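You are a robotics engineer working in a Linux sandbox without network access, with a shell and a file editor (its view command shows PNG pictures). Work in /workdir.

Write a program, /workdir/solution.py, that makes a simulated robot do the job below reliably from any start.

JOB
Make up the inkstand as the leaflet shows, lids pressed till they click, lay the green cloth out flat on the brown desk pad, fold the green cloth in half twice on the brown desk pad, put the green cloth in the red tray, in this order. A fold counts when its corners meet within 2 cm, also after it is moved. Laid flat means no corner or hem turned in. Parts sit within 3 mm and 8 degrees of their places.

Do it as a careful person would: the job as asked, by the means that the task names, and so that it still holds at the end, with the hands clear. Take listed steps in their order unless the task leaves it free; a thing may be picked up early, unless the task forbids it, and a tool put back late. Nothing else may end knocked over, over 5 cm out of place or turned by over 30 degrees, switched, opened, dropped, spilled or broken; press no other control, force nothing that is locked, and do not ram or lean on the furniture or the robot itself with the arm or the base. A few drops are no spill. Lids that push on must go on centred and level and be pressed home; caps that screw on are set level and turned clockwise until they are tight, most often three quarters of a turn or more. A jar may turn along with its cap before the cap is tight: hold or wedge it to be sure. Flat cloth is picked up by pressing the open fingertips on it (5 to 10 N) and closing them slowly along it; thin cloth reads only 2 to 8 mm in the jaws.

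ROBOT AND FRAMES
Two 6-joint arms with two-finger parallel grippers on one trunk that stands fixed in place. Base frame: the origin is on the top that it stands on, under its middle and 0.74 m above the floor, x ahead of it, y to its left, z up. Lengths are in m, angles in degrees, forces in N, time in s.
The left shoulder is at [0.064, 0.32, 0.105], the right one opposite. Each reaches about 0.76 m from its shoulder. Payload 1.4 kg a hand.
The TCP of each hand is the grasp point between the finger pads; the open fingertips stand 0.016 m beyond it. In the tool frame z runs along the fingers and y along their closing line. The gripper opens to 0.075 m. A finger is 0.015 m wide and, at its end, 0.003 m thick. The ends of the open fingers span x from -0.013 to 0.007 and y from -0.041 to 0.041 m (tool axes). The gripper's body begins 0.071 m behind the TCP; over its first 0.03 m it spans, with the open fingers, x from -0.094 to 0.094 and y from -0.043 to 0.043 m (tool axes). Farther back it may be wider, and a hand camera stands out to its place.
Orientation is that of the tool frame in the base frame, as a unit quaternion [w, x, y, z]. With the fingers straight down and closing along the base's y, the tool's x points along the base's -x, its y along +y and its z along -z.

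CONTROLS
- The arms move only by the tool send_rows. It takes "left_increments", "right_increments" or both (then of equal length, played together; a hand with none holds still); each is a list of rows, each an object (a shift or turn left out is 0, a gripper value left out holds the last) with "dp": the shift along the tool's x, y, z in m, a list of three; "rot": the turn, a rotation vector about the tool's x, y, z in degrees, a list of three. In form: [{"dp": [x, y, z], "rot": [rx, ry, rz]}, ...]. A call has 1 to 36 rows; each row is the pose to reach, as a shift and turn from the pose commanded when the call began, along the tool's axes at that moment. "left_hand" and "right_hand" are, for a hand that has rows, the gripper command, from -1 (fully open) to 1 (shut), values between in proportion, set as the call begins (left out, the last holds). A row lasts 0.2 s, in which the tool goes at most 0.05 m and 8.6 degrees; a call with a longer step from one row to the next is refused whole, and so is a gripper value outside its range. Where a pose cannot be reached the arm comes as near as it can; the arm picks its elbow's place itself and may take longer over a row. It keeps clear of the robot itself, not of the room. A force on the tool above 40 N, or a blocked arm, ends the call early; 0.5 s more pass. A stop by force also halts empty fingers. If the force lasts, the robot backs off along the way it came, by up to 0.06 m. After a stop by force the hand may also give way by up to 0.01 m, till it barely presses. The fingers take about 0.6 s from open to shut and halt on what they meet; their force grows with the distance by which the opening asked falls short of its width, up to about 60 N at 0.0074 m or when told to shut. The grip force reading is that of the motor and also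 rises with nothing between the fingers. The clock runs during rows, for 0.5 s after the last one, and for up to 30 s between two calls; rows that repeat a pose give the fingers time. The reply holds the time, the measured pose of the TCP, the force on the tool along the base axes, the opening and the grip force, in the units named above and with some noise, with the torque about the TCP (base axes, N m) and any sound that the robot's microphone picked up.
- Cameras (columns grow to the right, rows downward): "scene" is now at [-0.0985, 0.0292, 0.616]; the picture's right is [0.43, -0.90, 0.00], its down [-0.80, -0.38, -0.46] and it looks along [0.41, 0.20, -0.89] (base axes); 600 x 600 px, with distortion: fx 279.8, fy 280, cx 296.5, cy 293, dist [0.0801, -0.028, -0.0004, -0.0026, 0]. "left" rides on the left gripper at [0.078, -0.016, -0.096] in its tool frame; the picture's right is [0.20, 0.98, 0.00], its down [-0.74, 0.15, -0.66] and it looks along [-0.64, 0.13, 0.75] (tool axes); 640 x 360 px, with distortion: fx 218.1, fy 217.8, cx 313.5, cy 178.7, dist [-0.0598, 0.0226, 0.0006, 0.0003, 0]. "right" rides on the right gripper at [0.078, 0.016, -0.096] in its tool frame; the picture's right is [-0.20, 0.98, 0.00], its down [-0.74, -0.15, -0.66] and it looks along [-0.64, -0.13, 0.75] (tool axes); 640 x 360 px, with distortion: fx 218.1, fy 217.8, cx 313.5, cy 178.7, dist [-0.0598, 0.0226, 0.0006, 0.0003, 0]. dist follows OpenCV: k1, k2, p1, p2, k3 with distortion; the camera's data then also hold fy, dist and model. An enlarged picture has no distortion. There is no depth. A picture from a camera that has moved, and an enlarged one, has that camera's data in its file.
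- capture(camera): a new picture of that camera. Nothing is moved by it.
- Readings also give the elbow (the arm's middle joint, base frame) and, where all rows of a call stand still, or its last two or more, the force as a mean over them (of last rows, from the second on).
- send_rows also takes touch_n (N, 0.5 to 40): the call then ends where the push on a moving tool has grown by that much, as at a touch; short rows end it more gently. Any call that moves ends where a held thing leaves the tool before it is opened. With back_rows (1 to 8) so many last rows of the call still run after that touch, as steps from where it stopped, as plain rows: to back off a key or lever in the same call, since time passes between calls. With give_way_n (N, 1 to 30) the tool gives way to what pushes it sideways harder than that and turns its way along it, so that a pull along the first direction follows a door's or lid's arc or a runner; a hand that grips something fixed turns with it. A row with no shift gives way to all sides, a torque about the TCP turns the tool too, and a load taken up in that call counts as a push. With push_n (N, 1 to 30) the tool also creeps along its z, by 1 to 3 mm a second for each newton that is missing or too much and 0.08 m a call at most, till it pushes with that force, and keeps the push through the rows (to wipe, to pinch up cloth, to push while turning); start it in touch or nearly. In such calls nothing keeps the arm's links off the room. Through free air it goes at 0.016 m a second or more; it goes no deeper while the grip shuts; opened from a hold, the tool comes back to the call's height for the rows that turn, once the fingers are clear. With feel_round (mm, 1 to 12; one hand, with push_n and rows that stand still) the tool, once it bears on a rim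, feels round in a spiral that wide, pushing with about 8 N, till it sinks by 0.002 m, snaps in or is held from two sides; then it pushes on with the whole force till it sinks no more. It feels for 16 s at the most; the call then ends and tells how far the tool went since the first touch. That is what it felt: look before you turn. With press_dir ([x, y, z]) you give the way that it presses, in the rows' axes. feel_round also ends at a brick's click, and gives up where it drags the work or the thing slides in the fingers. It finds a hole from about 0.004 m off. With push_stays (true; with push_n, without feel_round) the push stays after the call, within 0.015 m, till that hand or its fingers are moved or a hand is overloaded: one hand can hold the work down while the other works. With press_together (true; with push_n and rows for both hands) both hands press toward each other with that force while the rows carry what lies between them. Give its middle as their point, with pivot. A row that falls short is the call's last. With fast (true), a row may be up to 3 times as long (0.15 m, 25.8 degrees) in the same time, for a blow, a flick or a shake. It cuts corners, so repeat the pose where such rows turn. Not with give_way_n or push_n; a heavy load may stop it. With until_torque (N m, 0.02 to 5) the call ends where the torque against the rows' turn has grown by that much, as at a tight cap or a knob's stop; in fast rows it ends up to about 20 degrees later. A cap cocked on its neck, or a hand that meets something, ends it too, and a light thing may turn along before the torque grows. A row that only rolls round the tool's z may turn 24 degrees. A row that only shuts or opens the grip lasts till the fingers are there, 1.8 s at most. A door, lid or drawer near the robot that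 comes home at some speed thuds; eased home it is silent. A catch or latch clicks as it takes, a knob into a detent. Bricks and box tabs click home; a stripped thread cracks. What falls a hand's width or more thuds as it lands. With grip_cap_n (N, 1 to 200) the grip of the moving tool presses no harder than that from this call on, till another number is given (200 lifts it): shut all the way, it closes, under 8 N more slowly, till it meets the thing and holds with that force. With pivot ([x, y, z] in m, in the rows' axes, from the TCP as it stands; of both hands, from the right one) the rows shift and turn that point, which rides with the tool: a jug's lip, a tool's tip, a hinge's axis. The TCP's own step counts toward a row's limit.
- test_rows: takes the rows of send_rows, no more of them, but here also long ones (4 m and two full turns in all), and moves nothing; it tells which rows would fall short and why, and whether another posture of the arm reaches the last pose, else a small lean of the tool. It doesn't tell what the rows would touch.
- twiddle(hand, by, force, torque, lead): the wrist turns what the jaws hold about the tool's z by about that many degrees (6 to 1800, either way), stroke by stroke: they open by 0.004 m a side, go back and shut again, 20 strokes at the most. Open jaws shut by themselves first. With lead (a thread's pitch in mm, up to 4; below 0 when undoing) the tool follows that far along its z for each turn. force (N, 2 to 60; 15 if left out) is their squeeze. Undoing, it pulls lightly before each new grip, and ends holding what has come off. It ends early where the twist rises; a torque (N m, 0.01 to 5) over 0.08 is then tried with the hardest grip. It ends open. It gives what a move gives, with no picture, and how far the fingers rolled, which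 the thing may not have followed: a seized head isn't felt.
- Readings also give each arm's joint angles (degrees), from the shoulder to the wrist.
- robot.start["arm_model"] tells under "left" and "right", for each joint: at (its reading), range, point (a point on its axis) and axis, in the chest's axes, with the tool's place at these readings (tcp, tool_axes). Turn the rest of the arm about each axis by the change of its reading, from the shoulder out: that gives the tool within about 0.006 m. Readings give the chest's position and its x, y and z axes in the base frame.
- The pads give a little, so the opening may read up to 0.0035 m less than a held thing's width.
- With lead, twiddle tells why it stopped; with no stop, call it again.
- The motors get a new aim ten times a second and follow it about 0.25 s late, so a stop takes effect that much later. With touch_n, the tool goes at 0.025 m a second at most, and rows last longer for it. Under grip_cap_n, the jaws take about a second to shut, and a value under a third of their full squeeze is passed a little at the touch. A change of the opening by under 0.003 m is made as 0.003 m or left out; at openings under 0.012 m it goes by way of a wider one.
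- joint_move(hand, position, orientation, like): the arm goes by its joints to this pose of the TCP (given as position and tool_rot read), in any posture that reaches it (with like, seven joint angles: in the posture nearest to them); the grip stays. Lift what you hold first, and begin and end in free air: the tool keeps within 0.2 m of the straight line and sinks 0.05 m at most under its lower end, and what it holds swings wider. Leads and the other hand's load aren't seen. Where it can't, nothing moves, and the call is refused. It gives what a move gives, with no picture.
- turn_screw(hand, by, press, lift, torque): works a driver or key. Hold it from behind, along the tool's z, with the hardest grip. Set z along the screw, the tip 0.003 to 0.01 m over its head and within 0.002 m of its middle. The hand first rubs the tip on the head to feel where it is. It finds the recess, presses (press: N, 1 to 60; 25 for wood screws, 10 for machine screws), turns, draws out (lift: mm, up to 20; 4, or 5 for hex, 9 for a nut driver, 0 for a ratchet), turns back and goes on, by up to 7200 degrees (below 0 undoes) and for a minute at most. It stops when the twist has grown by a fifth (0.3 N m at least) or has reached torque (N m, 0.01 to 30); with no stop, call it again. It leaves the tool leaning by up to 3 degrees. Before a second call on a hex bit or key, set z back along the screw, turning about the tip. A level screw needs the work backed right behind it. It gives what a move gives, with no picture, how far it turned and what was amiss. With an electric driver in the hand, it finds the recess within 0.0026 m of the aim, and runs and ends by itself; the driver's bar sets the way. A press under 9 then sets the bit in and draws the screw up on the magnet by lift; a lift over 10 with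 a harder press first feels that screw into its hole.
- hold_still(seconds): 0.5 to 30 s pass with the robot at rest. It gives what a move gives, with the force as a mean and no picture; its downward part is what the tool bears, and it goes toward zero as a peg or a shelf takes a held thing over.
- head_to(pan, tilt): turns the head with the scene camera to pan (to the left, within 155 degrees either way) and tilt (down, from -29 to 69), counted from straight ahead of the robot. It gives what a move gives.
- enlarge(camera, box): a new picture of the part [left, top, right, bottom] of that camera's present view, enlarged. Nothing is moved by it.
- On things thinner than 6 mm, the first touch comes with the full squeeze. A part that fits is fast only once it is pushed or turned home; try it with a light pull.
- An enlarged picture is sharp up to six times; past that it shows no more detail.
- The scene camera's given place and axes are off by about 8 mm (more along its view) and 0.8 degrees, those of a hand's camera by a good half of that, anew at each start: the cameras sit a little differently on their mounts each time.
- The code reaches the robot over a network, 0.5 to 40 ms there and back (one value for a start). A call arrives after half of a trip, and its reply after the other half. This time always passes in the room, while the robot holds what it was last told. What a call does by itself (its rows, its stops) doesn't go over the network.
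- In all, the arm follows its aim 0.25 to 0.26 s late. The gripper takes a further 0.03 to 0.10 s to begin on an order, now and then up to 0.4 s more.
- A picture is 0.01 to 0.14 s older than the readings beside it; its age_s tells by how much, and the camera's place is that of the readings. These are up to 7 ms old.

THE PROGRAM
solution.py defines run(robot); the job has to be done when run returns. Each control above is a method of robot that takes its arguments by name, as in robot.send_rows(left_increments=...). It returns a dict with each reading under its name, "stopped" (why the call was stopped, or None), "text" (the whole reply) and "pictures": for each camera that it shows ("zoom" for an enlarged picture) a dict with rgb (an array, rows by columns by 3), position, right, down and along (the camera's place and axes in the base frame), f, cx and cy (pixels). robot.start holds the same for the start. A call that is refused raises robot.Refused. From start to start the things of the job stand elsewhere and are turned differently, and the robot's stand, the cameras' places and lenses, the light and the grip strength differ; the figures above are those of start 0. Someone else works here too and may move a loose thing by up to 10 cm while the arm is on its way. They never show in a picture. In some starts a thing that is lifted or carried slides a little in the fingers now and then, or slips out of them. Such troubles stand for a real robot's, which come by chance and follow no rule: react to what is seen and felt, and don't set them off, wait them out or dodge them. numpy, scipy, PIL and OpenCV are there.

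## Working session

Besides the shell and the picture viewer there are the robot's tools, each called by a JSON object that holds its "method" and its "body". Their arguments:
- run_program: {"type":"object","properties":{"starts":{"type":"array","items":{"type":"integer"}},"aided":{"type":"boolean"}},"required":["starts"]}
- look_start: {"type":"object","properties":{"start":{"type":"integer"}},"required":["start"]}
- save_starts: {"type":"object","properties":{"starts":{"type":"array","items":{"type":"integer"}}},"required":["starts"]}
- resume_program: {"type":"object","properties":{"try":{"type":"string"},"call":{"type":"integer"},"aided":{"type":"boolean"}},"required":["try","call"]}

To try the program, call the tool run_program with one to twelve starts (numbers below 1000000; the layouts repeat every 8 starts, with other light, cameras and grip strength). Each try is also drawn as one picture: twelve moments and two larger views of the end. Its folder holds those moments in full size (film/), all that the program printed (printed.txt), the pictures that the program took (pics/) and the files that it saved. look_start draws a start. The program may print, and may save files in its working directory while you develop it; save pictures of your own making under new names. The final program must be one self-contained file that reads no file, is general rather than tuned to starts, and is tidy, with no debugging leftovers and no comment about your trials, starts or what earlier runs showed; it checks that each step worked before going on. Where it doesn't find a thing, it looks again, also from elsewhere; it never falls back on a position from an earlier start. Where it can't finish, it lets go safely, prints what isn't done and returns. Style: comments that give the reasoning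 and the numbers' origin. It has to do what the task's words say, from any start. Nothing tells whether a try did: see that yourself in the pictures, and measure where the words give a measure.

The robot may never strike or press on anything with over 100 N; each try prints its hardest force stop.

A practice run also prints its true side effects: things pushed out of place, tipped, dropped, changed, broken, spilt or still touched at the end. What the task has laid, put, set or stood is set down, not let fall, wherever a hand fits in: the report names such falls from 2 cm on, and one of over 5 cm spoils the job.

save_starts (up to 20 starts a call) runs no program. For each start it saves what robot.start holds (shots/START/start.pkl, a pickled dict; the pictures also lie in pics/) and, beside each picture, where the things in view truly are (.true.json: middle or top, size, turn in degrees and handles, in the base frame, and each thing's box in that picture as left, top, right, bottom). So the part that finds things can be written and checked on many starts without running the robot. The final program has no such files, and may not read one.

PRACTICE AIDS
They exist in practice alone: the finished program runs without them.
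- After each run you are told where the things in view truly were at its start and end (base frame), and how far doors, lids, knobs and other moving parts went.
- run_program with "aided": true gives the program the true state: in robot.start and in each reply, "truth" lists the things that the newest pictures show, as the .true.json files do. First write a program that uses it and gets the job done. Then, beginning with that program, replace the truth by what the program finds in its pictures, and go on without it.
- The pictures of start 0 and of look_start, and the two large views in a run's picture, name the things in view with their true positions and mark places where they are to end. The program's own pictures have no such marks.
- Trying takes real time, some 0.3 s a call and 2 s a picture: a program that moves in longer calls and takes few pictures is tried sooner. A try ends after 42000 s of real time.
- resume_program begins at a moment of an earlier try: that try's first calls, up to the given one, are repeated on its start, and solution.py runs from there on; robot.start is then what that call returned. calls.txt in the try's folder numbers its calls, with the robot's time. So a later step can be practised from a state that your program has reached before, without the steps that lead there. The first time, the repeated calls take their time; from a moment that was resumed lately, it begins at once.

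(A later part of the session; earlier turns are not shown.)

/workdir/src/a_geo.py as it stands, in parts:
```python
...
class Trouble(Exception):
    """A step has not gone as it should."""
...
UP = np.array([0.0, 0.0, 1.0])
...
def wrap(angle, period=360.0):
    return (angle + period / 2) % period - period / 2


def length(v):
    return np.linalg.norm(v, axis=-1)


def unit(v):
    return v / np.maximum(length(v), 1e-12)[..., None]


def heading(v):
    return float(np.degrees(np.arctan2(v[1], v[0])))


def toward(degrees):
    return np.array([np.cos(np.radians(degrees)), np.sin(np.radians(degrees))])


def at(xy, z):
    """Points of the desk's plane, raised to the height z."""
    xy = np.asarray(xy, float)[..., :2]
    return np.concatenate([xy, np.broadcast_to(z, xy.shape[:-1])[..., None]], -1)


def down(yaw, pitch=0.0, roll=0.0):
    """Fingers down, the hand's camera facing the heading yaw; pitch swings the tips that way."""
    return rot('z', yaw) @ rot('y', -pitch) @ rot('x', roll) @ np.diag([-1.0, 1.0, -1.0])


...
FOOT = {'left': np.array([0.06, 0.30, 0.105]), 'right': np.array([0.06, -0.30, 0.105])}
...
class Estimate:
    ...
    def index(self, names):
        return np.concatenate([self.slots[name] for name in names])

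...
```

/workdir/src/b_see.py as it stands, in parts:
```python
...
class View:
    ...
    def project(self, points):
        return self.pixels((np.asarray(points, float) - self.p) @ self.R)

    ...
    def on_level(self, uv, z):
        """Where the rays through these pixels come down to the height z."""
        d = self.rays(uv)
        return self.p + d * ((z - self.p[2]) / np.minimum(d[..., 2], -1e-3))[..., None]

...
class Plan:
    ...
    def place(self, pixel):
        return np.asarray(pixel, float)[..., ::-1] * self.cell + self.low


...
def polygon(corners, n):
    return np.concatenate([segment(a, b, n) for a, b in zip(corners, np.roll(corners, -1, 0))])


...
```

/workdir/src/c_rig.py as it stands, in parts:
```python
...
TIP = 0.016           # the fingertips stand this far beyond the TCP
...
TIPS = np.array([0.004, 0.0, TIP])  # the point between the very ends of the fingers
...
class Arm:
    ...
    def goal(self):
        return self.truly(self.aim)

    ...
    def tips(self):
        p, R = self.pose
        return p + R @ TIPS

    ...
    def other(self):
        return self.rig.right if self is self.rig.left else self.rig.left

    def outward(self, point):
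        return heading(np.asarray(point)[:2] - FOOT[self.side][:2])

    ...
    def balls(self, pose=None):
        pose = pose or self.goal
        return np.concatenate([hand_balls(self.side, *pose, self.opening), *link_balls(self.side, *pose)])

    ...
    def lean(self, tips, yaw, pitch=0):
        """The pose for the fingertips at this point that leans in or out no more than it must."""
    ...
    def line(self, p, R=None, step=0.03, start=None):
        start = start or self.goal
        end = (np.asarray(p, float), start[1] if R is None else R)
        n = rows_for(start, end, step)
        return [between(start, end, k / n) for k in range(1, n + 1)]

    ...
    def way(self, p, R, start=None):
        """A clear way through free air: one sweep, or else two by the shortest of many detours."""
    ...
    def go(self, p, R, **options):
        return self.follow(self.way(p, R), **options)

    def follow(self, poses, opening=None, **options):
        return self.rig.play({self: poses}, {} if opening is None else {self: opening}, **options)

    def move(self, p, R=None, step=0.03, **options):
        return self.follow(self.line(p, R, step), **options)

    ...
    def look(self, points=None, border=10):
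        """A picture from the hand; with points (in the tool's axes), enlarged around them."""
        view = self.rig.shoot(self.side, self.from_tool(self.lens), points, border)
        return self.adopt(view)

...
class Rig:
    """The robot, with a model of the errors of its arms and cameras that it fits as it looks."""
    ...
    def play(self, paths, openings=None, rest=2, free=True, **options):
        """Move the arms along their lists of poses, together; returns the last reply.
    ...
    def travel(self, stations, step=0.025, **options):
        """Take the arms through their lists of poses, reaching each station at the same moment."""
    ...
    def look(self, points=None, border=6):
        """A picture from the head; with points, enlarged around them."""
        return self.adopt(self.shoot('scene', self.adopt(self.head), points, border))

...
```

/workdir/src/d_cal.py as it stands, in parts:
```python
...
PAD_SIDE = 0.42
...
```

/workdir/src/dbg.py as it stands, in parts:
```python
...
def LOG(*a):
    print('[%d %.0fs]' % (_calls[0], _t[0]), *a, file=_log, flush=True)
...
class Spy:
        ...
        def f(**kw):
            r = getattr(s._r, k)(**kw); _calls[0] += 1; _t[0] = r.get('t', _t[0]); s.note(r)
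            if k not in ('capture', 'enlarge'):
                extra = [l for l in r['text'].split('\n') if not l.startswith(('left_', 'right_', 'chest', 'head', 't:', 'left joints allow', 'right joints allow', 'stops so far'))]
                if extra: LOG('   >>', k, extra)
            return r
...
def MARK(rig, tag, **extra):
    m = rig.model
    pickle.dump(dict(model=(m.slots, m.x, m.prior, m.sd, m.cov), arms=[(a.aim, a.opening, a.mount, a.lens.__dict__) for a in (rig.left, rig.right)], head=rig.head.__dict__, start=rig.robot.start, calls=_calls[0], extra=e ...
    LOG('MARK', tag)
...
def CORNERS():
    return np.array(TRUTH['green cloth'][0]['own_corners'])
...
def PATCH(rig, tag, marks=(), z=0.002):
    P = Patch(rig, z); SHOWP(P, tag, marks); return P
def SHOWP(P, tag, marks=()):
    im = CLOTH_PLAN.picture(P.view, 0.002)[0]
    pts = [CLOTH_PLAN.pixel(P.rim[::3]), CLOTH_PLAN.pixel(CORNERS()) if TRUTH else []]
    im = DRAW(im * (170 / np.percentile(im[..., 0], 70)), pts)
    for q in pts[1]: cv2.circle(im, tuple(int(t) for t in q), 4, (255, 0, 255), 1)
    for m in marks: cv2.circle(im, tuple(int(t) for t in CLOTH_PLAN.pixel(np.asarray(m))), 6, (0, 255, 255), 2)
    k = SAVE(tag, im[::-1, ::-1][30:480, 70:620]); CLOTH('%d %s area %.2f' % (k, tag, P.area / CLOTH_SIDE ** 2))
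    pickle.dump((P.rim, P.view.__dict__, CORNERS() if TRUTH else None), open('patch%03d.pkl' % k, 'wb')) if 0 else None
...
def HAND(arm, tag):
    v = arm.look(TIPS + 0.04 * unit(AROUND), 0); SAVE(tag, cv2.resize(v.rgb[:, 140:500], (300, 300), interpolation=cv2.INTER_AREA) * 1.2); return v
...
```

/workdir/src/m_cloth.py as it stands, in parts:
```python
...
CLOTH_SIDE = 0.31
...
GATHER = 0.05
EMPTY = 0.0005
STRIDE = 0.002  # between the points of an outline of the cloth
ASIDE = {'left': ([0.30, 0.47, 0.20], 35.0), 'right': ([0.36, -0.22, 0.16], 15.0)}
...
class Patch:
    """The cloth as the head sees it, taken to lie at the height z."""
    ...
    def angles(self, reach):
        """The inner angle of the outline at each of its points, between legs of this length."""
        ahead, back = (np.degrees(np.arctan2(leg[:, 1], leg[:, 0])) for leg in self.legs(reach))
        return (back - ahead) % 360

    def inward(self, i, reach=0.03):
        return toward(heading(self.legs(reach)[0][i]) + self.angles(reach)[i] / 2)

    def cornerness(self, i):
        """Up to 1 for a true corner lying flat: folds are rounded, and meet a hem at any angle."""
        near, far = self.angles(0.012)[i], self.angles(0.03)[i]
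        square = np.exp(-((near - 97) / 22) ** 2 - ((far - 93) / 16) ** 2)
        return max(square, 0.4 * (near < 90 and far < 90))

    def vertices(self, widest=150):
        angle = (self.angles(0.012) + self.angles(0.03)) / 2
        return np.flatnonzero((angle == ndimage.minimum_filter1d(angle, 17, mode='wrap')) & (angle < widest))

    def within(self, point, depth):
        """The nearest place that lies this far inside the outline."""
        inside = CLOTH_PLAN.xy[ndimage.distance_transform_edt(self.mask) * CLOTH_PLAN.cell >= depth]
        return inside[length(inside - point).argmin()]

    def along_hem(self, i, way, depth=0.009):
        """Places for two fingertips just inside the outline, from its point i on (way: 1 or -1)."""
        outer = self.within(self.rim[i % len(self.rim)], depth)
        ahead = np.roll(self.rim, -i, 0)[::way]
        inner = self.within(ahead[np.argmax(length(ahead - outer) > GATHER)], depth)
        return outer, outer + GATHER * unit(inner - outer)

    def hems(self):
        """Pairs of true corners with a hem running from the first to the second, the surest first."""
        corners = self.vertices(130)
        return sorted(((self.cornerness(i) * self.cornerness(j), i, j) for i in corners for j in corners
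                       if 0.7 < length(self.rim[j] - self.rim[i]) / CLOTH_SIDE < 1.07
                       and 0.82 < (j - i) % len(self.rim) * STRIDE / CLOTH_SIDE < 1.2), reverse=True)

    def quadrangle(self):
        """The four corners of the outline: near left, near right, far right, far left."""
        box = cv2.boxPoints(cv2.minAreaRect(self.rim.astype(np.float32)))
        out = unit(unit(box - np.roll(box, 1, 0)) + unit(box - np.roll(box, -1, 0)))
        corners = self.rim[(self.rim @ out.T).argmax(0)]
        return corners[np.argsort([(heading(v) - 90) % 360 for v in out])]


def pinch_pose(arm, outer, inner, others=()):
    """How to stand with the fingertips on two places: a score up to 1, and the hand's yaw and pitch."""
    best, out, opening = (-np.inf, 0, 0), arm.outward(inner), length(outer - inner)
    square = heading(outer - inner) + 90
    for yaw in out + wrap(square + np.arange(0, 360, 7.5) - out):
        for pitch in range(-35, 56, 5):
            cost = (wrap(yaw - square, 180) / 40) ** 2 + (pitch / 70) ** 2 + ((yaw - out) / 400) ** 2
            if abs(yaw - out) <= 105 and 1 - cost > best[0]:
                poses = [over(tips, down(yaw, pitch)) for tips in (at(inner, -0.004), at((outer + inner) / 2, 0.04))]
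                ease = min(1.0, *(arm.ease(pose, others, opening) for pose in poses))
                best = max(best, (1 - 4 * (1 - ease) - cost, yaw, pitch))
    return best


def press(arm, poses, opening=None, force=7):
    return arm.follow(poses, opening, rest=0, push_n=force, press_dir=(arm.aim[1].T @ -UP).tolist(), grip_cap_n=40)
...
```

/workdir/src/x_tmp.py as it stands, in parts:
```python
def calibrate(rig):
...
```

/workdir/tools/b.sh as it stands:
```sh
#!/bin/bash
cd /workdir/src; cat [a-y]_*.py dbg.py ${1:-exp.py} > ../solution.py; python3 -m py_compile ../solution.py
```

View /workdir/pics/m.png

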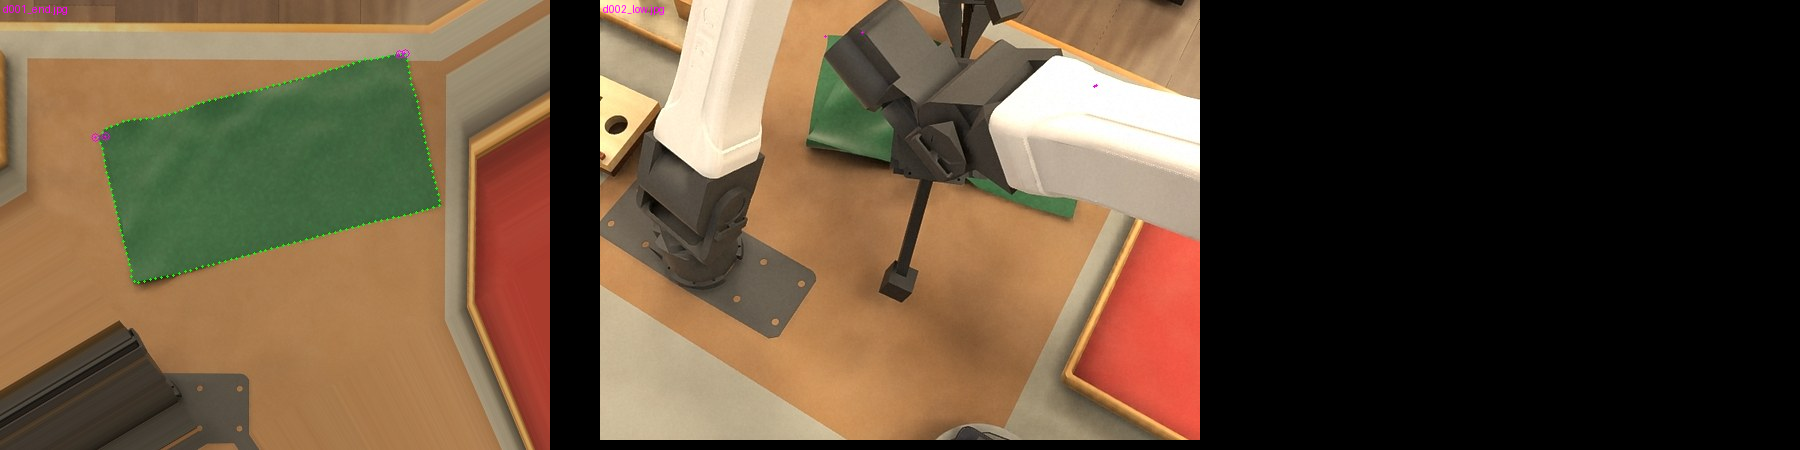

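```bash
cd /workdir
python3 - <<'EOF'
s=open('/workdir/src/m_cloth.py').read()
a=s.index("    def quadrangle(self):")
head=s[:a]+'''    def quadrangle(self):
        """Corners of the four straight sides that fit the outline: near left, near right, far right, far left."""
        box = cv2.boxPoints(cv2.minAreaRect(self.rim.astype(np.float32))).astype(float)
        out = unit(box - np.roll(box, 1, 0)) + unit(box - np.roll(box, -1, 0))
        corners = box[np.argsort([(heading(v) - 90) % 360 for v in out])]
        for _ in range(3):
            nearest = self.off_sides(corners).argmin(0)
            if np.bincount(nearest, minlength=4).min() < 5:
                break
            lines = [cv2.fitLine(self.rim[nearest == k] * 1000, cv2.DIST_L1, 0, 0.01, 0.01).ravel() for k in range(4)]
            lines = np.array([[-dy, dx, (dy * x - dx * y) / 1000] for dx, dy, x, y in lines], float)
            crossings = np.cross(np.roll(lines, 1, 0), lines)
            corners = crossings[:, :2] / crossings[:, 2:]
        return corners

    def off_sides(self, corners):
        """Distances of the outline's points from each side of a polygon."""
        sides, ways = np.roll(corners, -1, 0) - corners, self.rim - corners[:, None]
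        share = np.clip(np.einsum('kni,ki->kn', ways, sides) / length(sides)[:, None] ** 2, 0, 1)
        return length(ways - share[..., None] * sides[:, None])


'''
open('/workdir/src/m_cloth.py','w').write(head)
open('/workdir/src/n_cloth.py','w').write('''# --------------------------------------------------------- handling cloth

TOE, HEEL = 0.006, -0.008  # the flat end of a finger along the tool's x, felt by pressing it down aslant


def standing(spot, z, yaw, pitch):
    """The pose in which the ends of the fingers bear on either side of a spot."""
    R = down(yaw, pitch)
    return at(spot, z) - R @ [np.interp(pitch, [-5, 5], [HEEL, TOE]), 0, TIP], R


def pinch_pose(arm, outer, inner, others=()):
    """How to stand with the fingertips on two places: a score up to 1, and the hand's yaw and pitch."""
    best, out, opening = (-np.inf, 0, 0), arm.outward(inner), length(outer - inner)
    square = heading(outer - inner) + 90
    for yaw in out + wrap(square + np.arange(0, 360, 7.5) - out):
        for pitch in range(-35, 56, 5):
            cost = (wrap(yaw - square, 180) / 40) ** 2 + (pitch / 70) ** 2 + ((yaw - out) / 400) ** 2
            if abs(yaw - out) <= 105 and 1 - cost > best[0]:
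                poses = [standing(inner, -0.004, yaw, pitch), standing((outer + inner) / 2, 0.04, yaw, pitch)]
                ease = min(1.0, *(arm.ease(pose, others, opening) for pose in poses))
                best = max(best, (1 - 4 * (1 - ease) - cost, yaw, pitch))
    return best


def push(arm, poses, force, opening=None):
    return arm.follow(poses, opening, rest=0, push_n=force, press_dir=(arm.aim[1].T @ -UP).tolist(), grip_cap_n=40)


def press(arm, force):
    """Creep down until the hand bears with this force; it goes on pressing afterwards."""
    for _ in range(5):
        before = arm.tips[2]
        push(arm, [arm.goal] * 4, force)
        if before - arm.tips[2] < 0.0015:
            return


def hover(arm, outer, inner, high=0.04, others=None):
    """Bring the two fingertips over two places of the cloth."""
    score, arm.yaw, arm.pitch = pinch_pose(arm, outer, inner, arm.other.balls() if others is None else others)
    if score < -1:
        raise Trouble('the %s hand cannot get at the cloth' % arm.side)
    spot, arm.opening = (outer + inner) / 2, length(outer - inner) - 0.003
    arm.spot, arm.inner = spot, np.sign(toward(arm.yaw + 90) @ (inner - outer))
    path = arm.way(*arm.lean(at(spot, high), arm.yaw, arm.pitch))
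    arm.follow(path + arm.line(*standing(spot, 0.035, arm.yaw, arm.pitch), start=path[-1]), arm.opening)
    if score < 0.8: LOG('hover', arm.side, spot, 'score %.2f yaw %.0f pitch %.0f' % (score, arm.yaw, arm.pitch))


def alight(arm, force):
    arm.move(*standing(arm.spot, 0.006, arm.yaw, arm.pitch), 0.015)
    press(arm, force)


def gather(arm, meet=1.0):
    """Shut the pressing fingers on a ridge of cloth; meet 1 keeps the inner one still, 0 their middle."""
    (p, R), opening = arm.goal, arm.opening
    slide = meet * arm.inner * R[:, 1] * opening / 2
    try:
        push(arm, [(p + slide * min(k / 3, 1), R) for k in range(1, 7)], 7, 0.0)
        if arm.width > EMPTY:
            arm.move(arm.goal[0] + 0.012 * UP + 0.4 * slide)
    except Trouble:
        pass
    LOG('pinch', arm.side, arm.spot, 'yaw %.0f pitch %.0f' % (arm.yaw, arm.pitch), 'width', arm.width)
    if arm.width > EMPTY:
        return True
    let_go(arm.rig, [arm])
    return False


def pinch(arm, outer, inner, meet=1.0, high=0.04):
    hover(arm, outer, inner, high)
    alight(arm, 7)
    return gather(arm, meet)


def carry(rig, routes, step=0.025, **options):
    """Lead the fingertips along routes of (x, y, z, yaw), leaning as little as can be."""
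    routes = {arm: np.array([[*(arm.goal[0] + arm.goal[1] @ TIPS), arm.yaw], *route], float) for arm, route in routes.items()}
    counts = np.max([np.ceil(length(np.diff(route[:, :3], axis=0)) / 0.05 + 1e-6) for route in routes.values()], 0)
    stations = {}
    for arm, route in routes.items():
        fine = np.concatenate([np.linspace(a, b, int(n) + 1)[1:] for a, b, n in zip(route, route[1:], counts)])
        stations[arm], arm.yaw = [arm.lean(point[:3], point[3], arm.pitch) for point in fine], route[-1, 3]
        if min(arm.ease(q) for q in stations[arm]) < 0.6: LOG('carry', arm.side, 'tilt', [int(np.degrees(np.arccos(-q[1][2, 2]))) for q in stations[arm]], 'ease %.2f' % min(arm.ease(q) for q in stations[arm]))
    return rig.travel(stations, step, free=False, **options)


def carry_between(rig, way, yaws, **options):
    """Lead both hands through stations of (x, y, z, span, turn): their middle, distance and turn from y."""
    return carry(rig, {arm: [[*(np.array([x, y]) + k * span / 2 * toward(turned + 90)), z, yaw + turned]
                             for x, y, z, span, turned in way]
                       for arm, k, yaw in zip((rig.left, rig.right), (1, -1), yaws)}, **options)


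def tauten(rig, place, yaws, least, most):
    """Lift the cloth and draw the hands apart until it pulls; returns the span at which it is just taut."""
    L, R = rig.left, rig.right
    middle, turned = (L.tips + R.tips) / 2, wrap(heading(L.tips - R.tips) - 90)
    carry_between(rig, [(*(middle[:2] + place[:2]) / 2, 0.7 * place[2], least, turned / 2), (*place, least, 0)], yaws)
    pulls = [(R.force[1] - L.force[1]) / 2]
    for span in np.linspace(least, most, 2 + int(abs(most - least) / 0.015))[1:]:
        carry_between(rig, [(*place, span, 0)], yaws)
        pulls.append((R.force[1] - L.force[1]) / 2)
        if pulls[-1] > 4:
            span -= pulls[-1] / 400
            break
    LOG('tauten %.3f %.3f -> %.3f' % (least, most, span), np.array(pulls))
    return span


def lift_off(rig, arms):
    rig.travel({arm: [arm.lean(arm.tips + [0, 0, 0.05], arm.yaw, arm.pitch)] for arm in arms})


def let_go(rig, arms, opening=0.04):
    rig.play({arm: [arm.goal] * 3 for arm in arms}, {arm: opening for arm in arms}, rest=0)
    lift_off(rig, arms)


def step_aside(rig, arms=None):
    for arm in arms or (rig.right, rig.left):
        if length(arm.tips - ASIDE[arm.side][0]) > 0.01:
            arm.go(*arm.lean(*ASIDE[arm.side]))


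def slide(rig, moves):
    """Press lightly on the cloth and draw it over the desk; moves gives each hand's start and end."""
    for arm, (start, _) in moves.items():
        arm.yaw, arm.pitch, arm.opening = 0.0, 0.0, 0.01
        path = arm.way(*arm.lean(at(start, 0.04), 0.0))
        arm.follow(path + arm.line(*arm.lean(at(start, 0.007), 0.0), 0.015, path[-1]), arm.opening)
        press(arm, 4)
    carry(rig, {arm: [[*end, arm.tips[2], 0.0]] for arm, (_, end) in moves.items()}, 0.015)
    lift_off(rig, list(moves))


def put_down(rig):
    """After a mishap, lay whatever the hands still hold on the pad."""
    for arm in (rig.left, rig.right):
        if arm.opening == 0 and arm.width <= EMPTY:
            arm.grip(0.04)
    holding = [arm for arm in (rig.left, rig.right) if arm.opening == 0]
    free = [arm for arm in (rig.right, rig.left) if arm not in holding]
    if any(arm.tips[2] < 0.03 for arm in free):
        lift_off(rig, free)
    for arm in free:
        step_aside(rig, [arm])
    if holding:
        shift = np.array([0.26, 0.15]) - np.mean([arm.tips[:2] for arm in holding], 0)
        try:
            carry(rig, {arm: [[*(arm.tips[:2] + shift), z, arm.yaw] for z in (max(arm.tips[2], 0.15), 0.03)] for arm in holding})
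        except Trouble:
            pass
        let_go(rig, holding)


# -------------------------------------------------------- spreading cloth

def pinch_corner(arm, patch, i, way):
    """Pinch a hem at its corner; after a miss, look again and reach further in."""
    for depth in (0.009, 0.013, 0.018):
        if pinch(arm, *patch.along_hem(i, way, depth)):
            return depth + GATHER
        step_aside(arm.rig, [arm])
        last, patch = patch.rim[i], PATCH(arm.rig, 'again')
        i = max(patch.vertices(), key=lambda k: patch.cornerness(k) - length(patch.rim[k] - last) / 0.04)
    raise Trouble('the corner cannot be pinched')


def open_up(rig, patch):
    L, R = rig.left, rig.right
    i = max(patch.vertices(), key=lambda i: patch.cornerness(i) - max(0, length(patch.rim[i] - FOOT['right'][:2]) - 0.54) / 0.04)
    if patch.area > 0.3 * CLOTH_SIDE ** 2:
        pinch_corner(R, patch, i, max((1, -1), key=lambda way: pinch_pose(R, *patch.along_hem(i, way))))
    else:
        tip = patch.view.on_level(patch.view.project(at(patch.rim[i], 0.002)), 0.008)[:2]
        if not pinch(R, tip + 0.001 * patch.inward(i), tip + 0.042 * patch.inward(i), 0.0, 0.10):
            raise Trouble('the corner cannot be pinched')
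    route = [[0.28, 0.18, 0.25], [0.31, 0.20, 0.43], [0.30, 0.09, 0.37], [0.30, -0.05, 0.22], [0.30, -0.15, 0.09]]
    carry(rig, {R: [[*point, R.outward(point)] for point in route]}, 0.03)
    for _ in range(3):
        patch = Patch(rig)
        far = length(at(patch.rim, 0) - R.tips)
        tip = max(patch.vertices(), key=lambda i: far[i] + 0.05 * patch.cornerness(i))
        grips = [patch.along_hem(tip + way * round(0.055 / STRIDE), way, 0.012) for way in (1, -1)]
        grip = max(grips, key=lambda grip: pinch_pose(L, *grip, R.balls())[0] + 5 * length(grip[1] - R.tips[:2]))
        SHOWP(patch, 'kite', grip)
        if pinch(L, *grip, high=0.06):
            break
        step_aside(rig, [L])
    else:
        raise Trouble('the hem cannot be pinched')
    yaws = (-45, 55)
    span = tauten(rig, np.array([0.30, 0.15, 0.28]), yaws, min(length(L.tips - R.tips), 0.31), 0.33)
    carry_between(rig, [(0.23, 0.14, 0.26, span, -8), (0.25, 0.14, 0.21, span, -5), (0.33, 0.16, 0.10, span, 5), (0.36, 0.17, 0.025, span, 10)], yaws)
    let_go(rig, [L, R])


def near_hem(rig, patch):
    for sure, i, j in patch.hems():
        if sure > 0.02 and abs(wrap(heading(patch.rim[i] - patch.rim[j]) - 90)) < 70:
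            if min(pinch_pose(rig.left, *patch.along_hem(i, 1))[0], pinch_pose(rig.right, *patch.along_hem(j, -1))[0]) > -0.5:
                return i, j


LANE = 0.175


def lay_out(rig, patch, i, j):
    L, R = rig.left, rig.right
    span = CLOTH_SIDE - pinch_corner(R, patch, j, -1) - pinch_corner(L, patch, i, 1)
    L.pitch = R.pitch = 0
    span = tauten(rig, np.array([0.40, LANE, 0.32]), (0, 0), span, span + 0.035)
    carry_between(rig, [(x, LANE, z, span, 0) for x, z in [(0.48, 0.28), (0.49, 0.12), (0.41, 0.04), (0.25, 0.028)]], (0, 0))
    carry_between(rig, [(0.26, LANE, 0.006, span - 0.04, 0)], (0, 0), step=0.01)
    for arm in (L, R):
        press(arm, 5)
    inner = {arm: arm.tips for arm in (L, R)}
    carry(rig, {arm: [[*(inner[arm] + [0, k * GATHER / 2, 0]), 0]] for arm, k in ((L, 1), (R, -1))}, 0.009,
          openings={L: GATHER, R: GATHER})
    carry(rig, {arm: [[*(inner[arm] + [-0.04, k * (GATHER / 2 + 0.02), 0]), 0]] for arm, k in ((L, 1), (R, -1))}, 0.012)
    lift_off(rig, [L, R])


def corner_gaps(patch, corners):
    return length(patch.rim - corners[:, None]).min(1)


def spread_out(rig, rounds=7):
    L, R = rig.left, rig.right
    home = rig.model['pad'][0] + PAD_SIDE / 2 - CLOTH_SIDE
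    stretched = False
    for _ in range(rounds):
        step_aside(rig)
        patch = PATCH(rig, 'free')
        q = patch.quadrangle()
        sides, gaps, ragged = length(q - np.roll(q, -1, 0)), corner_gaps(patch, q), patch.off_sides(q).min(0).max()
        LOG([(patch.rim[i].round(3).tolist(), int(patch.angles(0.012)[i]), int(patch.angles(0.03)[i]), round(patch.cornerness(i), 2), round(length(CORNERS()[:, :2] - patch.rim[i]).min(), 3)) for i in patch.vertices(125)])
        LOG('sides', sides, 'gaps', gaps, 'ragged %.3f' % ragged)
        MARK(rig, 'free%d' % _calls[0])
        if patch.area > 0.95 * CLOTH_SIDE ** 2 and q[:2, 0].mean() < home + 0.015:
            return patch
        try:
            hem = near_hem(rig, patch)
            if sides[[0, 2]].min() > 0.295 and gaps[:2].max() < 0.012 and ragged < 0.015 and patch.area > 0.6 * CLOTH_SIDE ** 2:
                LOG('DO draw in')
                ahead = unit(q[3] - q[0] + q[2] - q[1]) * 0.025
                slide(rig, {arm: (q[1] + (q[0] - q[1]) * share + ahead, [home + 0.025, LANE + (share - 0.5) * CLOTH_SIDE])
                            for arm, share in ((R, 0.06), (L, 0.60))})
            elif hem and sides[2] > 0.295 and patch.area > 0.65 * CLOTH_SIDE ** 2 and not stretched:
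                LOG('DO stretch')
                stretched = True
                slide(rig, {arm: (patch.within(patch.rim[i], 0.012), [0.21, LANE + k * (CLOTH_SIDE / 2 - 0.012)])
                            for arm, i, k in ((R, hem[1], -1), (L, hem[0], 1))})
            elif hem:
                LOG('DO lay out')
                stretched = False
                lay_out(rig, patch, *hem)
            else:
                LOG('DO open up')
                stretched = True
                open_up(rig, patch)
        except Trouble as trouble:
            LOG('TROUBLE', trouble)
            put_down(rig)
    raise Trouble('the cloth does not come to lie flat')


# ---------------------------------------------------------- folding cloth

def first_fold(rig, patch):
    L, R = rig.left, rig.right
    q = patch.quadrangle()
    for arm, a, b in ((R, q[1], q[2]), (L, q[0], q[3])):
        spot, along = (a + b) / 2 + 0.018 * unit(q.mean(0) - (a + b) / 2), unit(b - a) * GATHER / 2
        if not pinch(arm, spot + along, spot - along, 0.0):
            raise Trouble('a hem cannot be pinched')
    span, yaws = length(L.tips - R.tips) + 0.003, (90 * np.sign(L.yaw), 90)
    carry_between(rig, [(x, y, z, span, turned) for x, y, z, turned in
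                        [(0.27, LANE, 0.10, 0), (0.33, 0.18, 0.16, 0), (0.48, 0.20, 0.16, 0), (0.48, 0.20, 0.06, 0), (0.43, 0.20, 0.025, 0),
                         (0.33, 0.185, 0.02, 15), (0.27, 0.168, 0.02, 15), (0.234, 0.16, 0.006, 15)]], yaws)
    let_go(rig, [L, R], 0.06)


''')
EOF
cat > src/exp.py <<'EOF'
def trial(arm, edge, along, inward, inset, w, force, cap, pitch):
    spot = edge + inset * inward
    yaw = min((heading(inward), heading(-inward)), key=lambda y: abs(wrap(y - arm.outward(spot))))
    arm.yaw, arm.pitch, arm.spot = yaw, pitch, spot
    arm.go(*standing(spot, 0.035, yaw, pitch), opening=w)
    alight(arm, force); arm.rig.look(); c0 = CORNERS()
    arm.follow([arm.goal] * (6 if cap > 8 else 14), 0.0, rest=0, push_n=force, press_dir=(arm.aim[1].T @ -UP).tolist(), grip_cap_n=cap)
    w1 = arm.width
    arm.follow([(arm.goal[0] + UP * (0.002 + force / 2000), arm.goal[1])] * 3, 0.0, rest=0, grip_cap_n=40)
    HAND(arm, 'h'); arm.rig.look()
    LOG('TRIAL inset', inset, 'w', w, 'F', force, 'cap', cap, 'pitch', pitch, '->', w1, arm.width, ((CORNERS() - c0)[:, :2] @ along * 1000).round())
    press(arm, force); push(arm, [arm.goal] * 5, force, w)
    arm.move(arm.goal[0] + 0.04 * UP)
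def main(robot):
    rig = Rig(Spy(robot)); L, R = rig.left, rig.right
    calibrate(rig); MARK(rig, 'cal')
    P = spread_out(rig)
    first_fold(rig, P)
    step_aside(rig); P = PATCH(rig, 'strip'); MARK(rig, 'strip')
    rng = np.random.default_rng(int(abs(rig.head.f[0]) * 1000))
    for k in range(3):
        q = P.quadrangle(); a, b = [(q[2], q[3]), (q[1], q[2]), (q[3], q[0])][k]
        d = unit(b - a)
        trial([L, R, L][k], (a + b) / 2, d, np.array([-d[1], d[0]]), rng.choice([0.004, 0.015]), rng.choice([0.047, 0.072]), rng.choice([7, 14]), rng.choice([40, 40, 7]), 0)
        step_aside(rig); P = Patch(rig)
EOF
sed -i 's/push_n=force, press_dir=(arm.aim\[1\].T @ -UP).tolist(), grip_cap_n=cap)/push_n=float(force), press_dir=(arm.aim[1].T @ -UP).tolist(), grip_cap_n=float(cap))/; s/rng.choice(\[7, 14\])/int(rng.choice([7, 14]))/' src/exp.py; tools/b.sh
```

```text
(no output)
```

{"method": "run_program", "body": {"starts": [0,1,2,3,4,5,6,7], "aided": true}}

```text
start 0: the program ran to its end; ended at 395 s after 204 calls; force stops 0; side effects: none; picture: runs/042_start0/film.png
truly, at the start (base frame, m): inkstand base middle [0.11, 0.538, 0.015], turned 94.0 degrees; inkwell middle [0.278, 0.631, 0.027], turned 97.0 degrees; pen socket middle [0.375, 0.525, 0.022], turned 92.0 degrees; desk pen middle [0.355, 0.474, 0.066], turned 92.0 degrees; inkwell middle [0.35, 0.634, 0.027], turned 88.0 degrees; pen socket middle [0.259, 0.522, 0.022], turned 92.0 degrees; desk pen middle [0.283, 0.471, 0.066], turned 92.0 degrees; sand shaker middle [0.317, 0.524, 0.028], turned 92.0 degrees; inkwell lid middle [0.351, 0.574, 0.015], turned 92.0 degrees; inkwell lid middle [0.279, 0.571, 0.015], turned 92.0 degrees; green cloth middle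 [0.185, 0.217, 0.025], its own corners [[0.276, 0.157, 0.006], [0.256, 0.236, 0.001], [0.128, 0.3, 0.001], [0.152, 0.144, 0.001]], 18% lying open; brown desk pad top [0.2, 0.215, 0.0], turned 90.0 degrees; red tray inside top [0.235, -0.137, 0.005], turned 90.0 degrees; inkstand leaflet middle [-0.139, 0.569, 0.133], turned 78.0 degrees; red tray middle [0.235, -0.137, 0.011], turned 90.0 degrees; inkstand parts tray middle [0.316, 0.558, 0.019], turned 92.0 degrees
truly, at the end (base frame, m): inkstand base middle [0.11, 0.538, 0.015], turned 94.0 degrees; inkwell middle [0.278, 0.631, 0.027], turned 97.0 degrees; pen socket middle [0.375, 0.525, 0.022], turned 92.0 degrees; desk pen middle [0.355, 0.474, 0.066], turned 92.0 degrees; inkwell middle [0.35, 0.634, 0.027], turned 88.0 degrees; pen socket middle [0.259, 0.522, 0.022], turned 92.0 degrees; desk pen middle [0.283, 0.471, 0.066], turned 92.0 degrees; sand shaker middle [0.317, 0.524, 0.028], turned 92.0 degrees; inkwell lid middle [0.351, 0.574, 0.015], turned 92.0 degrees; inkwell lid middle [0.279, 0.571, 0.015], turned 92.0 degrees; green cloth middle [0.351, 0.185, 0.009], its own corners [[0.424, -0.02, 0.011], [0.334, 0.2, 0.001], [0.356, 0.302, 0.008], [0.261, 0.144, 0.001]], 40% lying open; brown desk pad top [0.2, 0.215, 0.0], turned 90.0 degrees; red tray inside top [0.235, -0.137, 0.005], turned 90.0 degrees; inkstand parts tray middle [0.316, 0.558, 0.019], turned 92.0 degrees; red tray middle [0.235, -0.137, 0.011], turned 90.0 degrees

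start 1: the program ran to its end; ended at 485 s after 253 calls; force stops 0; side effects: none; picture: runs/042_start1/film.png
truly, at the start (base frame, m): inkstand base middle [0.113, 0.559, 0.015], turned 86.0 degrees; inkwell middle [0.294, 0.633, 0.027], turned 88.0 degrees; pen socket middle [0.374, 0.513, 0.022], turned 83.0 degrees; desk pen middle [0.346, 0.465, 0.066], turned 83.0 degrees; inkwell middle [0.366, 0.624, 0.027], turned 79.0 degrees; pen socket middle [0.26, 0.527, 0.022], turned 83.0 degrees; desk pen middle [0.273, 0.477, 0.066], turned 82.0 degrees; sand shaker middle [0.317, 0.52, 0.028], turned 83.0 degrees; inkwell lid middle [0.358, 0.564, 0.015], turned 83.0 degrees; inkwell lid middle [0.287, 0.573, 0.015], turned 83.0 degrees; green cloth middle [0.185, 0.217, 0.025], its own corners [[0.276, 0.157, 0.006], [0.256, 0.236, 0.001], [0.128, 0.3, 0.001], [0.152, 0.144, 0.001]], 18% lying open; brown desk pad top [0.2, 0.215, 0.0], turned 90.0 degrees; red tray inside top [0.264, -0.156, 0.005], turned 95.0 degrees; red tray middle [0.264, -0.156, 0.011], turned 95.0 degrees; inkstand parts tray middle [0.321, 0.554, 0.019], turned 83.0 degrees; inkstand leaflet middle [-0.153, 0.447, 0.133], turned 82.0 degrees
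truly, at the end (base frame, m): inkstand base middle [0.113, 0.559, 0.015], turned 86.0 degrees; pen socket middle [0.374, 0.513, 0.022], turned 83.0 degrees; desk pen middle [0.346, 0.465, 0.066], turned 83.0 degrees; pen socket middle [0.26, 0.527, 0.022], turned 83.0 degrees; desk pen middle [0.273, 0.477, 0.066], turned 82.0 degrees; sand shaker middle [0.317, 0.52, 0.028], turned 83.0 degrees; inkwell lid middle [0.358, 0.564, 0.015], turned 83.0 degrees; inkwell lid middle [0.287, 0.573, 0.015], turned 83.0 degrees; green cloth middle [0.277, 0.199, 0.008], its own corners [[0.348, 0.206, 0.001], [0.207, 0.272, 0.029], [0.217, 0.017, 0.013], [0.457, 0.198, -0.003]], 44% lying open; brown desk pad top [0.2, 0.215, 0.0], turned 90.0 degrees; red tray inside top [0.271, -0.174, 0.005], turned 97.0 degrees; red tray middle [0.271, -0.174, 0.011], turned 97.0 degrees; inkstand parts tray middle [0.321, 0.554, 0.019], turned 83.0 degrees; inkstand leaflet middle [-0.153, 0.447, 0.133], turned 82.0 degrees

start 2: the program ran to its end; ended at 512 s after 326 calls; force stops 0; side effects: none; picture: runs/042_start2/film.png
truly, at the start (base frame, m): inkstand base middle [0.108, 0.549, 0.015], turned 91.0 degrees; inkwell middle [0.267, 0.623, 0.027], turned 97.0 degrees; pen socket middle [0.364, 0.516, 0.022], turned 92.0 degrees; desk pen middle [0.344, 0.465, 0.066], turned 92.0 degrees; inkwell middle [0.339, 0.625, 0.027], turned 88.0 degrees; pen socket middle [0.249, 0.513, 0.022], turned 92.0 degrees; desk pen middle [0.272, 0.463, 0.066], turned 92.0 degrees; sand shaker middle [0.307, 0.515, 0.028], turned 92.0 degrees; inkwell lid middle [0.341, 0.565, 0.015], turned 92.0 degrees; inkwell lid middle [0.269, 0.563, 0.015], turned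 92.0 degrees; green cloth middle [0.185, 0.217, 0.025], its own corners [[0.276, 0.157, 0.006], [0.256, 0.236, 0.001], [0.128, 0.3, 0.001], [0.152, 0.144, 0.001]], 18% lying open; brown desk pad top [0.2, 0.215, 0.0], turned 90.0 degrees; red tray inside top [0.275, -0.128, 0.005], turned 69.0 degrees; red tray middle [0.275, -0.128, 0.011], turned 69.0 degrees; inkstand leaflet middle [-0.145, 0.495, 0.133], turned 89.0 degrees; inkstand parts tray middle [0.306, 0.549, 0.019], turned 92.0 degrees
truly, at the end (base frame, m): inkstand base middle [0.108, 0.549, 0.015], turned 91.0 degrees; pen socket middle [0.364, 0.516, 0.022], turned 92.0 degrees; desk pen middle [0.344, 0.465, 0.066], turned 92.0 degrees; desk pen middle [0.272, 0.463, 0.066], turned 92.0 degrees; sand shaker middle [0.307, 0.515, 0.028], turned 92.0 degrees; inkwell lid middle [0.341, 0.565, 0.015], turned 92.0 degrees; green cloth middle [0.338, 0.13, 0.015], its own corners [[0.396, 0.059, 0.001], [0.332, 0.056, 0.001], [0.389, 0.307, 0.001], [0.296, 0.083, 0.001]], 29% lying open; brown desk pad top [0.2, 0.215, 0.0], turned 90.0 degrees; red tray inside top [0.275, -0.128, 0.005], turned 69.0 degrees; inkstand parts tray middle [0.306, 0.549, 0.019], turned 92.0 degrees; red tray middle [0.275, -0.128, 0.011], turned 69.0 degrees

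start 3: the program ran to its end; ended at 463 s after 253 calls; force stops 1, the hardest at 65 N; side effects: none; picture: runs/042_start3/film.png
truly, at the start (base frame, m): inkstand base middle [0.092, 0.551, 0.015], turned 105.0 degrees; inkwell middle [0.281, 0.644, 0.027], turned 92.0 degrees; pen socket middle [0.368, 0.53, 0.022], turned 87.0 degrees; desk pen middle [0.344, 0.481, 0.066], turned 87.0 degrees; inkwell middle [0.353, 0.64, 0.027], turned 83.0 degrees; pen socket middle [0.253, 0.537, 0.022], turned 87.0 degrees; desk pen middle [0.272, 0.485, 0.066], turned 87.0 degrees; sand shaker middle [0.311, 0.534, 0.028], turned 87.0 degrees; inkwell lid middle [0.349, 0.581, 0.015], turned 87.0 degrees; inkwell lid middle [0.278, 0.584, 0.015], turned 87.0 degrees; green cloth middle [0.185, 0.217, 0.025], its own corners [[0.276, 0.157, 0.006], [0.256, 0.236, 0.001], [0.128, 0.3, 0.001], [0.152, 0.144, 0.001]], 18% lying open; brown desk pad top [0.2, 0.215, 0.0], turned 90.0 degrees; red tray inside top [0.245, -0.132, 0.005], turned 84.0 degrees; inkstand parts tray middle [0.313, 0.568, 0.019], turned 87.0 degrees; red tray middle [0.245, -0.132, 0.011], turned 84.0 degrees; inkstand leaflet middle [-0.14, 0.514, 0.133], turned 88.0 degrees
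truly, at the end (base frame, m): inkstand base middle [0.092, 0.551, 0.015], turned 105.0 degrees; pen socket middle [0.368, 0.53, 0.022], turned 87.0 degrees; desk pen middle [0.344, 0.481, 0.066], turned 91.0 degrees; desk pen middle [0.272, 0.485, 0.066], turned 87.0 degrees; green cloth middle [0.343, 0.174, -0.003], its own corners [[0.196, 0.026, 0.001], [0.188, 0.325, 0.003], [0.458, 0.327, -0.05], [0.45, 0.022, -0.048]], 84% lying open; brown desk pad top [0.2, 0.215, 0.0], turned 90.0 degrees; red tray inside top [0.24, -0.136, 0.005], turned 84.0 degrees; red tray middle [0.24, -0.136, 0.011], turned 84.0 degrees; inkstand parts tray middle [0.313, 0.568, 0.019], turned 87.0 degrees; inkstand leaflet middle [-0.14, 0.514, 0.133], turned 88.0 degrees

start 4: the program ran to its end; ended at 88 s after 58 calls; force stops 0; side effects: none; picture: runs/042_start4/film.png
truly, at the start (base frame, m): inkstand base middle [0.097, 0.565, 0.015], turned 79.0 degrees; inkwell middle [0.264, 0.61, 0.027], turned 95.0 degrees; pen socket middle [0.358, 0.501, 0.022], turned 90.0 degrees; desk pen middle [0.336, 0.45, 0.066], turned 90.0 degrees; inkwell middle [0.336, 0.61, 0.027], turned 86.0 degrees; pen socket middle [0.242, 0.501, 0.022], turned 90.0 degrees; desk pen middle [0.264, 0.45, 0.066], turned 90.0 degrees; sand shaker middle [0.3, 0.501, 0.028], turned 90.0 degrees; inkwell lid middle [0.336, 0.55, 0.015], turned 90.0 degrees; inkwell lid middle [0.264, 0.55, 0.015], turned 90.0 degrees; green cloth middle [0.185, 0.217, 0.025], its own corners [[0.276, 0.157, 0.006], [0.256, 0.236, 0.001], [0.128, 0.3, 0.001], [0.152, 0.144, 0.001]], 18% lying open; brown desk pad top [0.2, 0.215, 0.0], turned 90.0 degrees; red tray inside top [0.287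, -0.12, 0.005], turned 97.0 degrees; red tray middle [0.287, -0.12, 0.011], turned 97.0 degrees; inkstand leaflet middle [-0.144, 0.504, 0.133], turned 88.0 degrees; inkstand parts tray middle [0.3, 0.535, 0.019], turned 90.0 degrees
truly, at the end (base frame, m): inkstand base middle [0.097, 0.565, 0.015], turned 79.0 degrees; inkwell middle [0.264, 0.61, 0.027], turned 95.0 degrees; pen socket middle [0.358, 0.501, 0.022], turned 90.0 degrees; desk pen middle [0.336, 0.45, 0.066], turned 90.0 degrees; inkwell middle [0.336, 0.61, 0.027], turned 86.0 degrees; pen socket middle [0.242, 0.501, 0.022], turned 90.0 degrees; desk pen middle [0.264, 0.45, 0.066], turned 90.0 degrees; sand shaker middle [0.3, 0.501, 0.028], turned 90.0 degrees; inkwell lid middle [0.336, 0.55, 0.015], turned 90.0 degrees; inkwell lid middle [0.264, 0.55, 0.015], turned 90.0 degrees; green cloth middle [0.185, 0.217, 0.025], its own corners [[0.28, 0.159, 0.009], [0.257, 0.236, 0.001], [0.128, 0.3, 0.001], [0.152, 0.144, 0.001]], 18% lying open; brown desk pad top [0.2, 0.215, 0.0], turned 90.0 degrees; red tray inside top [0.287, -0.12, 0.005], turned 97.0 degrees; inkstand parts tray middle [0.3, 0.535, 0.019], turned 90.0 degrees; red tray middle [0.287, -0.12, 0.011], turned 97.0 degrees; inkstand leaflet middle [-0.144, 0.504, 0.133], turned 88.0 degrees

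start 5: the program ran to its end; ended at 459 s after 226 calls; force stops 0; side effects: none; picture: runs/042_start5/film.png
truly, at the start (base frame, m): inkstand base middle [0.112, 0.537, 0.015], turned 93.0 degrees; inkwell middle [0.264, 0.61, 0.027], turned 95.0 degrees; pen socket middle [0.358, 0.501, 0.022], turned 90.0 degrees; desk pen middle [0.336, 0.45, 0.066], turned 90.0 degrees; inkwell middle [0.336, 0.61, 0.027], turned 86.0 degrees; pen socket middle [0.242, 0.501, 0.022], turned 90.0 degrees; desk pen middle [0.264, 0.45, 0.066], turned 90.0 degrees; sand shaker middle [0.3, 0.501, 0.028], turned 90.0 degrees; inkwell lid middle [0.336, 0.55, 0.015], turned 90.0 degrees; inkwell lid middle [0.264, 0.55, 0.015], turned 90.0 degrees; green cloth middle [0.185, 0.217, 0.025], its own corners [[0.276, 0.157, 0.006], [0.256, 0.236, 0.001], [0.128, 0.3, 0.001], [0.152, 0.144, 0.001]], 18% lying open; brown desk pad top [0.2, 0.215, 0.0], turned 90.0 degrees; red tray inside top [0.273, -0.152, 0.005], turned 83.0 degrees; inkstand parts tray middle [0.3, 0.535, 0.019], turned 90.0 degrees; red tray middle [0.273, -0.152, 0.011], turned 83.0 degrees; inkstand leaflet middle [-0.114, 0.584, 0.133], turned 88.0 degrees
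truly, at the end (base frame, m): inkstand base middle [0.112, 0.537, 0.015], turned 93.0 degrees; inkwell middle [0.264, 0.61, 0.027], turned 95.0 degrees; pen socket middle [0.358, 0.501, 0.022], turned 90.0 degrees; desk pen middle [0.336, 0.45, 0.066], turned 90.0 degrees; pen socket middle [0.242, 0.501, 0.022], turned 90.0 degrees; desk pen middle [0.264, 0.45, 0.066], turned 90.0 degrees; sand shaker middle [0.3, 0.501, 0.028], turned 90.0 degrees; inkwell lid middle [0.336, 0.55, 0.015], turned 90.0 degrees; inkwell lid middle [0.264, 0.55, 0.015], turned 90.0 degrees; green cloth middle [0.361, 0.18, 0.017], its own corners [[0.414, 0.08, 0.002], [0.373, 0.224, 0.009], [0.297, 0.266, 0.001], [0.332, 0.256, 0.024]], 22% lying open; brown desk pad top [0.2, 0.215, 0.0], turned 90.0 degrees; red tray inside top [0.242, -0.19, 0.005], turned 77.0 degrees; inkstand parts tray middle [0.3, 0.535, 0.019], turned 90.0 degrees; red tray middle [0.242, -0.19, 0.011], turned 77.0 degrees

start 6: the program ran to its end; ended at 250 s after 141 calls; force stops 0; side effects: none; picture: runs/042_start6/film.png
truly, at the start (base frame, m): inkstand base middle [0.123, 0.567, 0.015], turned 90.0 degrees; inkwell middle [0.281, 0.623, 0.027], turned 93.0 degrees; pen socket middle [0.371, 0.512, 0.022], turned 88.0 degrees; desk pen middle [0.348, 0.461, 0.066], turned 88.0 degrees; inkwell middle [0.353, 0.621, 0.027], turned 84.0 degrees; pen socket middle [0.256, 0.515, 0.022], turned 88.0 degrees; desk pen middle [0.276, 0.463, 0.066], turned 88.0 degrees; sand shaker middle [0.314, 0.513, 0.028], turned 88.0 degrees; inkwell lid middle [0.351, 0.561, 0.015], turned 88.0 degrees; inkwell lid middle [0.279, 0.563, 0.015], turned 88.0 degrees; green cloth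 middle [0.185, 0.217, 0.025], its own corners [[0.276, 0.157, 0.006], [0.256, 0.236, 0.001], [0.128, 0.3, 0.001], [0.152, 0.144, 0.001]], 18% lying open; brown desk pad top [0.2, 0.215, 0.0], turned 90.0 degrees; red tray inside top [0.269, -0.143, 0.005], turned 74.0 degrees; inkstand parts tray middle [0.315, 0.547, 0.019], turned 88.0 degrees; red tray middle [0.269, -0.143, 0.011], turned 74.0 degrees; inkstand leaflet middle [-0.158, 0.525, 0.133], turned 80.0 degrees
truly, at the end (base frame, m): inkstand base middle [0.123, 0.567, 0.015], turned 90.0 degrees; pen socket middle [0.371, 0.512, 0.022], turned 88.0 degrees; desk pen middle [0.348, 0.461, 0.066], turned 88.0 degrees; pen socket middle [0.256, 0.515, 0.022], turned 88.0 degrees; desk pen middle [0.276, 0.463, 0.066], turned 88.0 degrees; green cloth middle [0.274, 0.158, 0.001], its own corners [[0.42, -0.008, 0.001], [0.44, 0.297, 0.0], [0.129, 0.32, 0.001], [0.122, 0.032, 0.001]], 97% lying open; brown desk pad top [0.2, 0.215, 0.0], turned 90.0 degrees; red tray inside top [0.269, -0.143, 0.005], turned 74.0 degrees; red tray middle [0.269, -0.143, 0.011], turned 74.0 degrees; inkstand parts tray middle [0.315, 0.547, 0.019], turned 88.0 degrees; inkstand leaflet middle [-0.158, 0.525, 0.133], turned 80.0 degrees

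start 7: the program ran to its end; ended at 471 s after 264 calls; force stops 1, the hardest at 47 N; side effects: none; picture: runs/042_start7/film.png
truly, at the start (base frame, m): inkstand base middle [0.102, 0.561, 0.015], turned 79.0 degrees; inkwell middle [0.264, 0.61, 0.027], turned 95.0 degrees; pen socket middle [0.358, 0.501, 0.022], turned 90.0 degrees; desk pen middle [0.336, 0.45, 0.066], turned 90.0 degrees; inkwell middle [0.336, 0.61, 0.027], turned 86.0 degrees; pen socket middle [0.242, 0.501, 0.022], turned 90.0 degrees; desk pen middle [0.264, 0.45, 0.066], turned 90.0 degrees; sand shaker middle [0.3, 0.501, 0.028], turned 90.0 degrees; inkwell lid middle [0.336, 0.55, 0.015], turned 90.0 degrees; inkwell lid middle [0.264, 0.55, 0.015], turned 90.0 degrees; green cloth middle [0.185, 0.217, 0.025], its own corners [[0.276, 0.157, 0.006], [0.256, 0.236, 0.001], [0.128, 0.3, 0.001], [0.152, 0.144, 0.001]], 18% lying open; brown desk pad top [0.2, 0.215, 0.0], turned 90.0 degrees; red tray inside top [0.303, -0.144, 0.005], turned 93.0 degrees; red tray middle [0.303, -0.144, 0.011], turned 93.0 degrees; inkstand parts tray middle [0.3, 0.535, 0.019], turned 90.0 degrees; inkstand leaflet middle [-0.151, 0.446, 0.133], turned 94.0 degrees
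truly, at the end (base frame, m): inkstand base middle [0.102, 0.561, 0.015], turned 79.0 degrees; pen socket middle [0.358, 0.501, 0.022], turned 90.0 degrees; desk pen middle [0.335, 0.447, 0.066], turned 94.0 degrees; inkwell middle [0.336, 0.61, 0.027], turned 86.0 degrees; pen socket middle [0.242, 0.501, 0.022], turned 90.0 degrees; desk pen middle [0.264, 0.45, 0.066], turned 90.0 degrees; sand shaker middle [0.3, 0.501, 0.028], turned 90.0 degrees; inkwell lid middle [0.336, 0.55, 0.015], turned 90.0 degrees; green cloth middle [0.28, 0.217, 0.005], its own corners [[0.338, 0.029, 0.001], [0.407, 0.301, 0.001], [0.256, 0.352, 0.007], [0.378, 0.194, 0.016]], 46% lying open; brown desk pad top [0.2, 0.215, 0.0], turned 90.0 degrees; red tray inside top [0.302, -0.155, 0.005], turned 95.0 degrees; inkstand parts tray middle [0.3, 0.535, 0.019], turned 90.0 degrees; red tray middle [0.302, -0.155, 0.011], turned 95.0 degrees; inkstand leaflet middle [-0.151, 0.446, 0.133], turned 94.0 degrees
```

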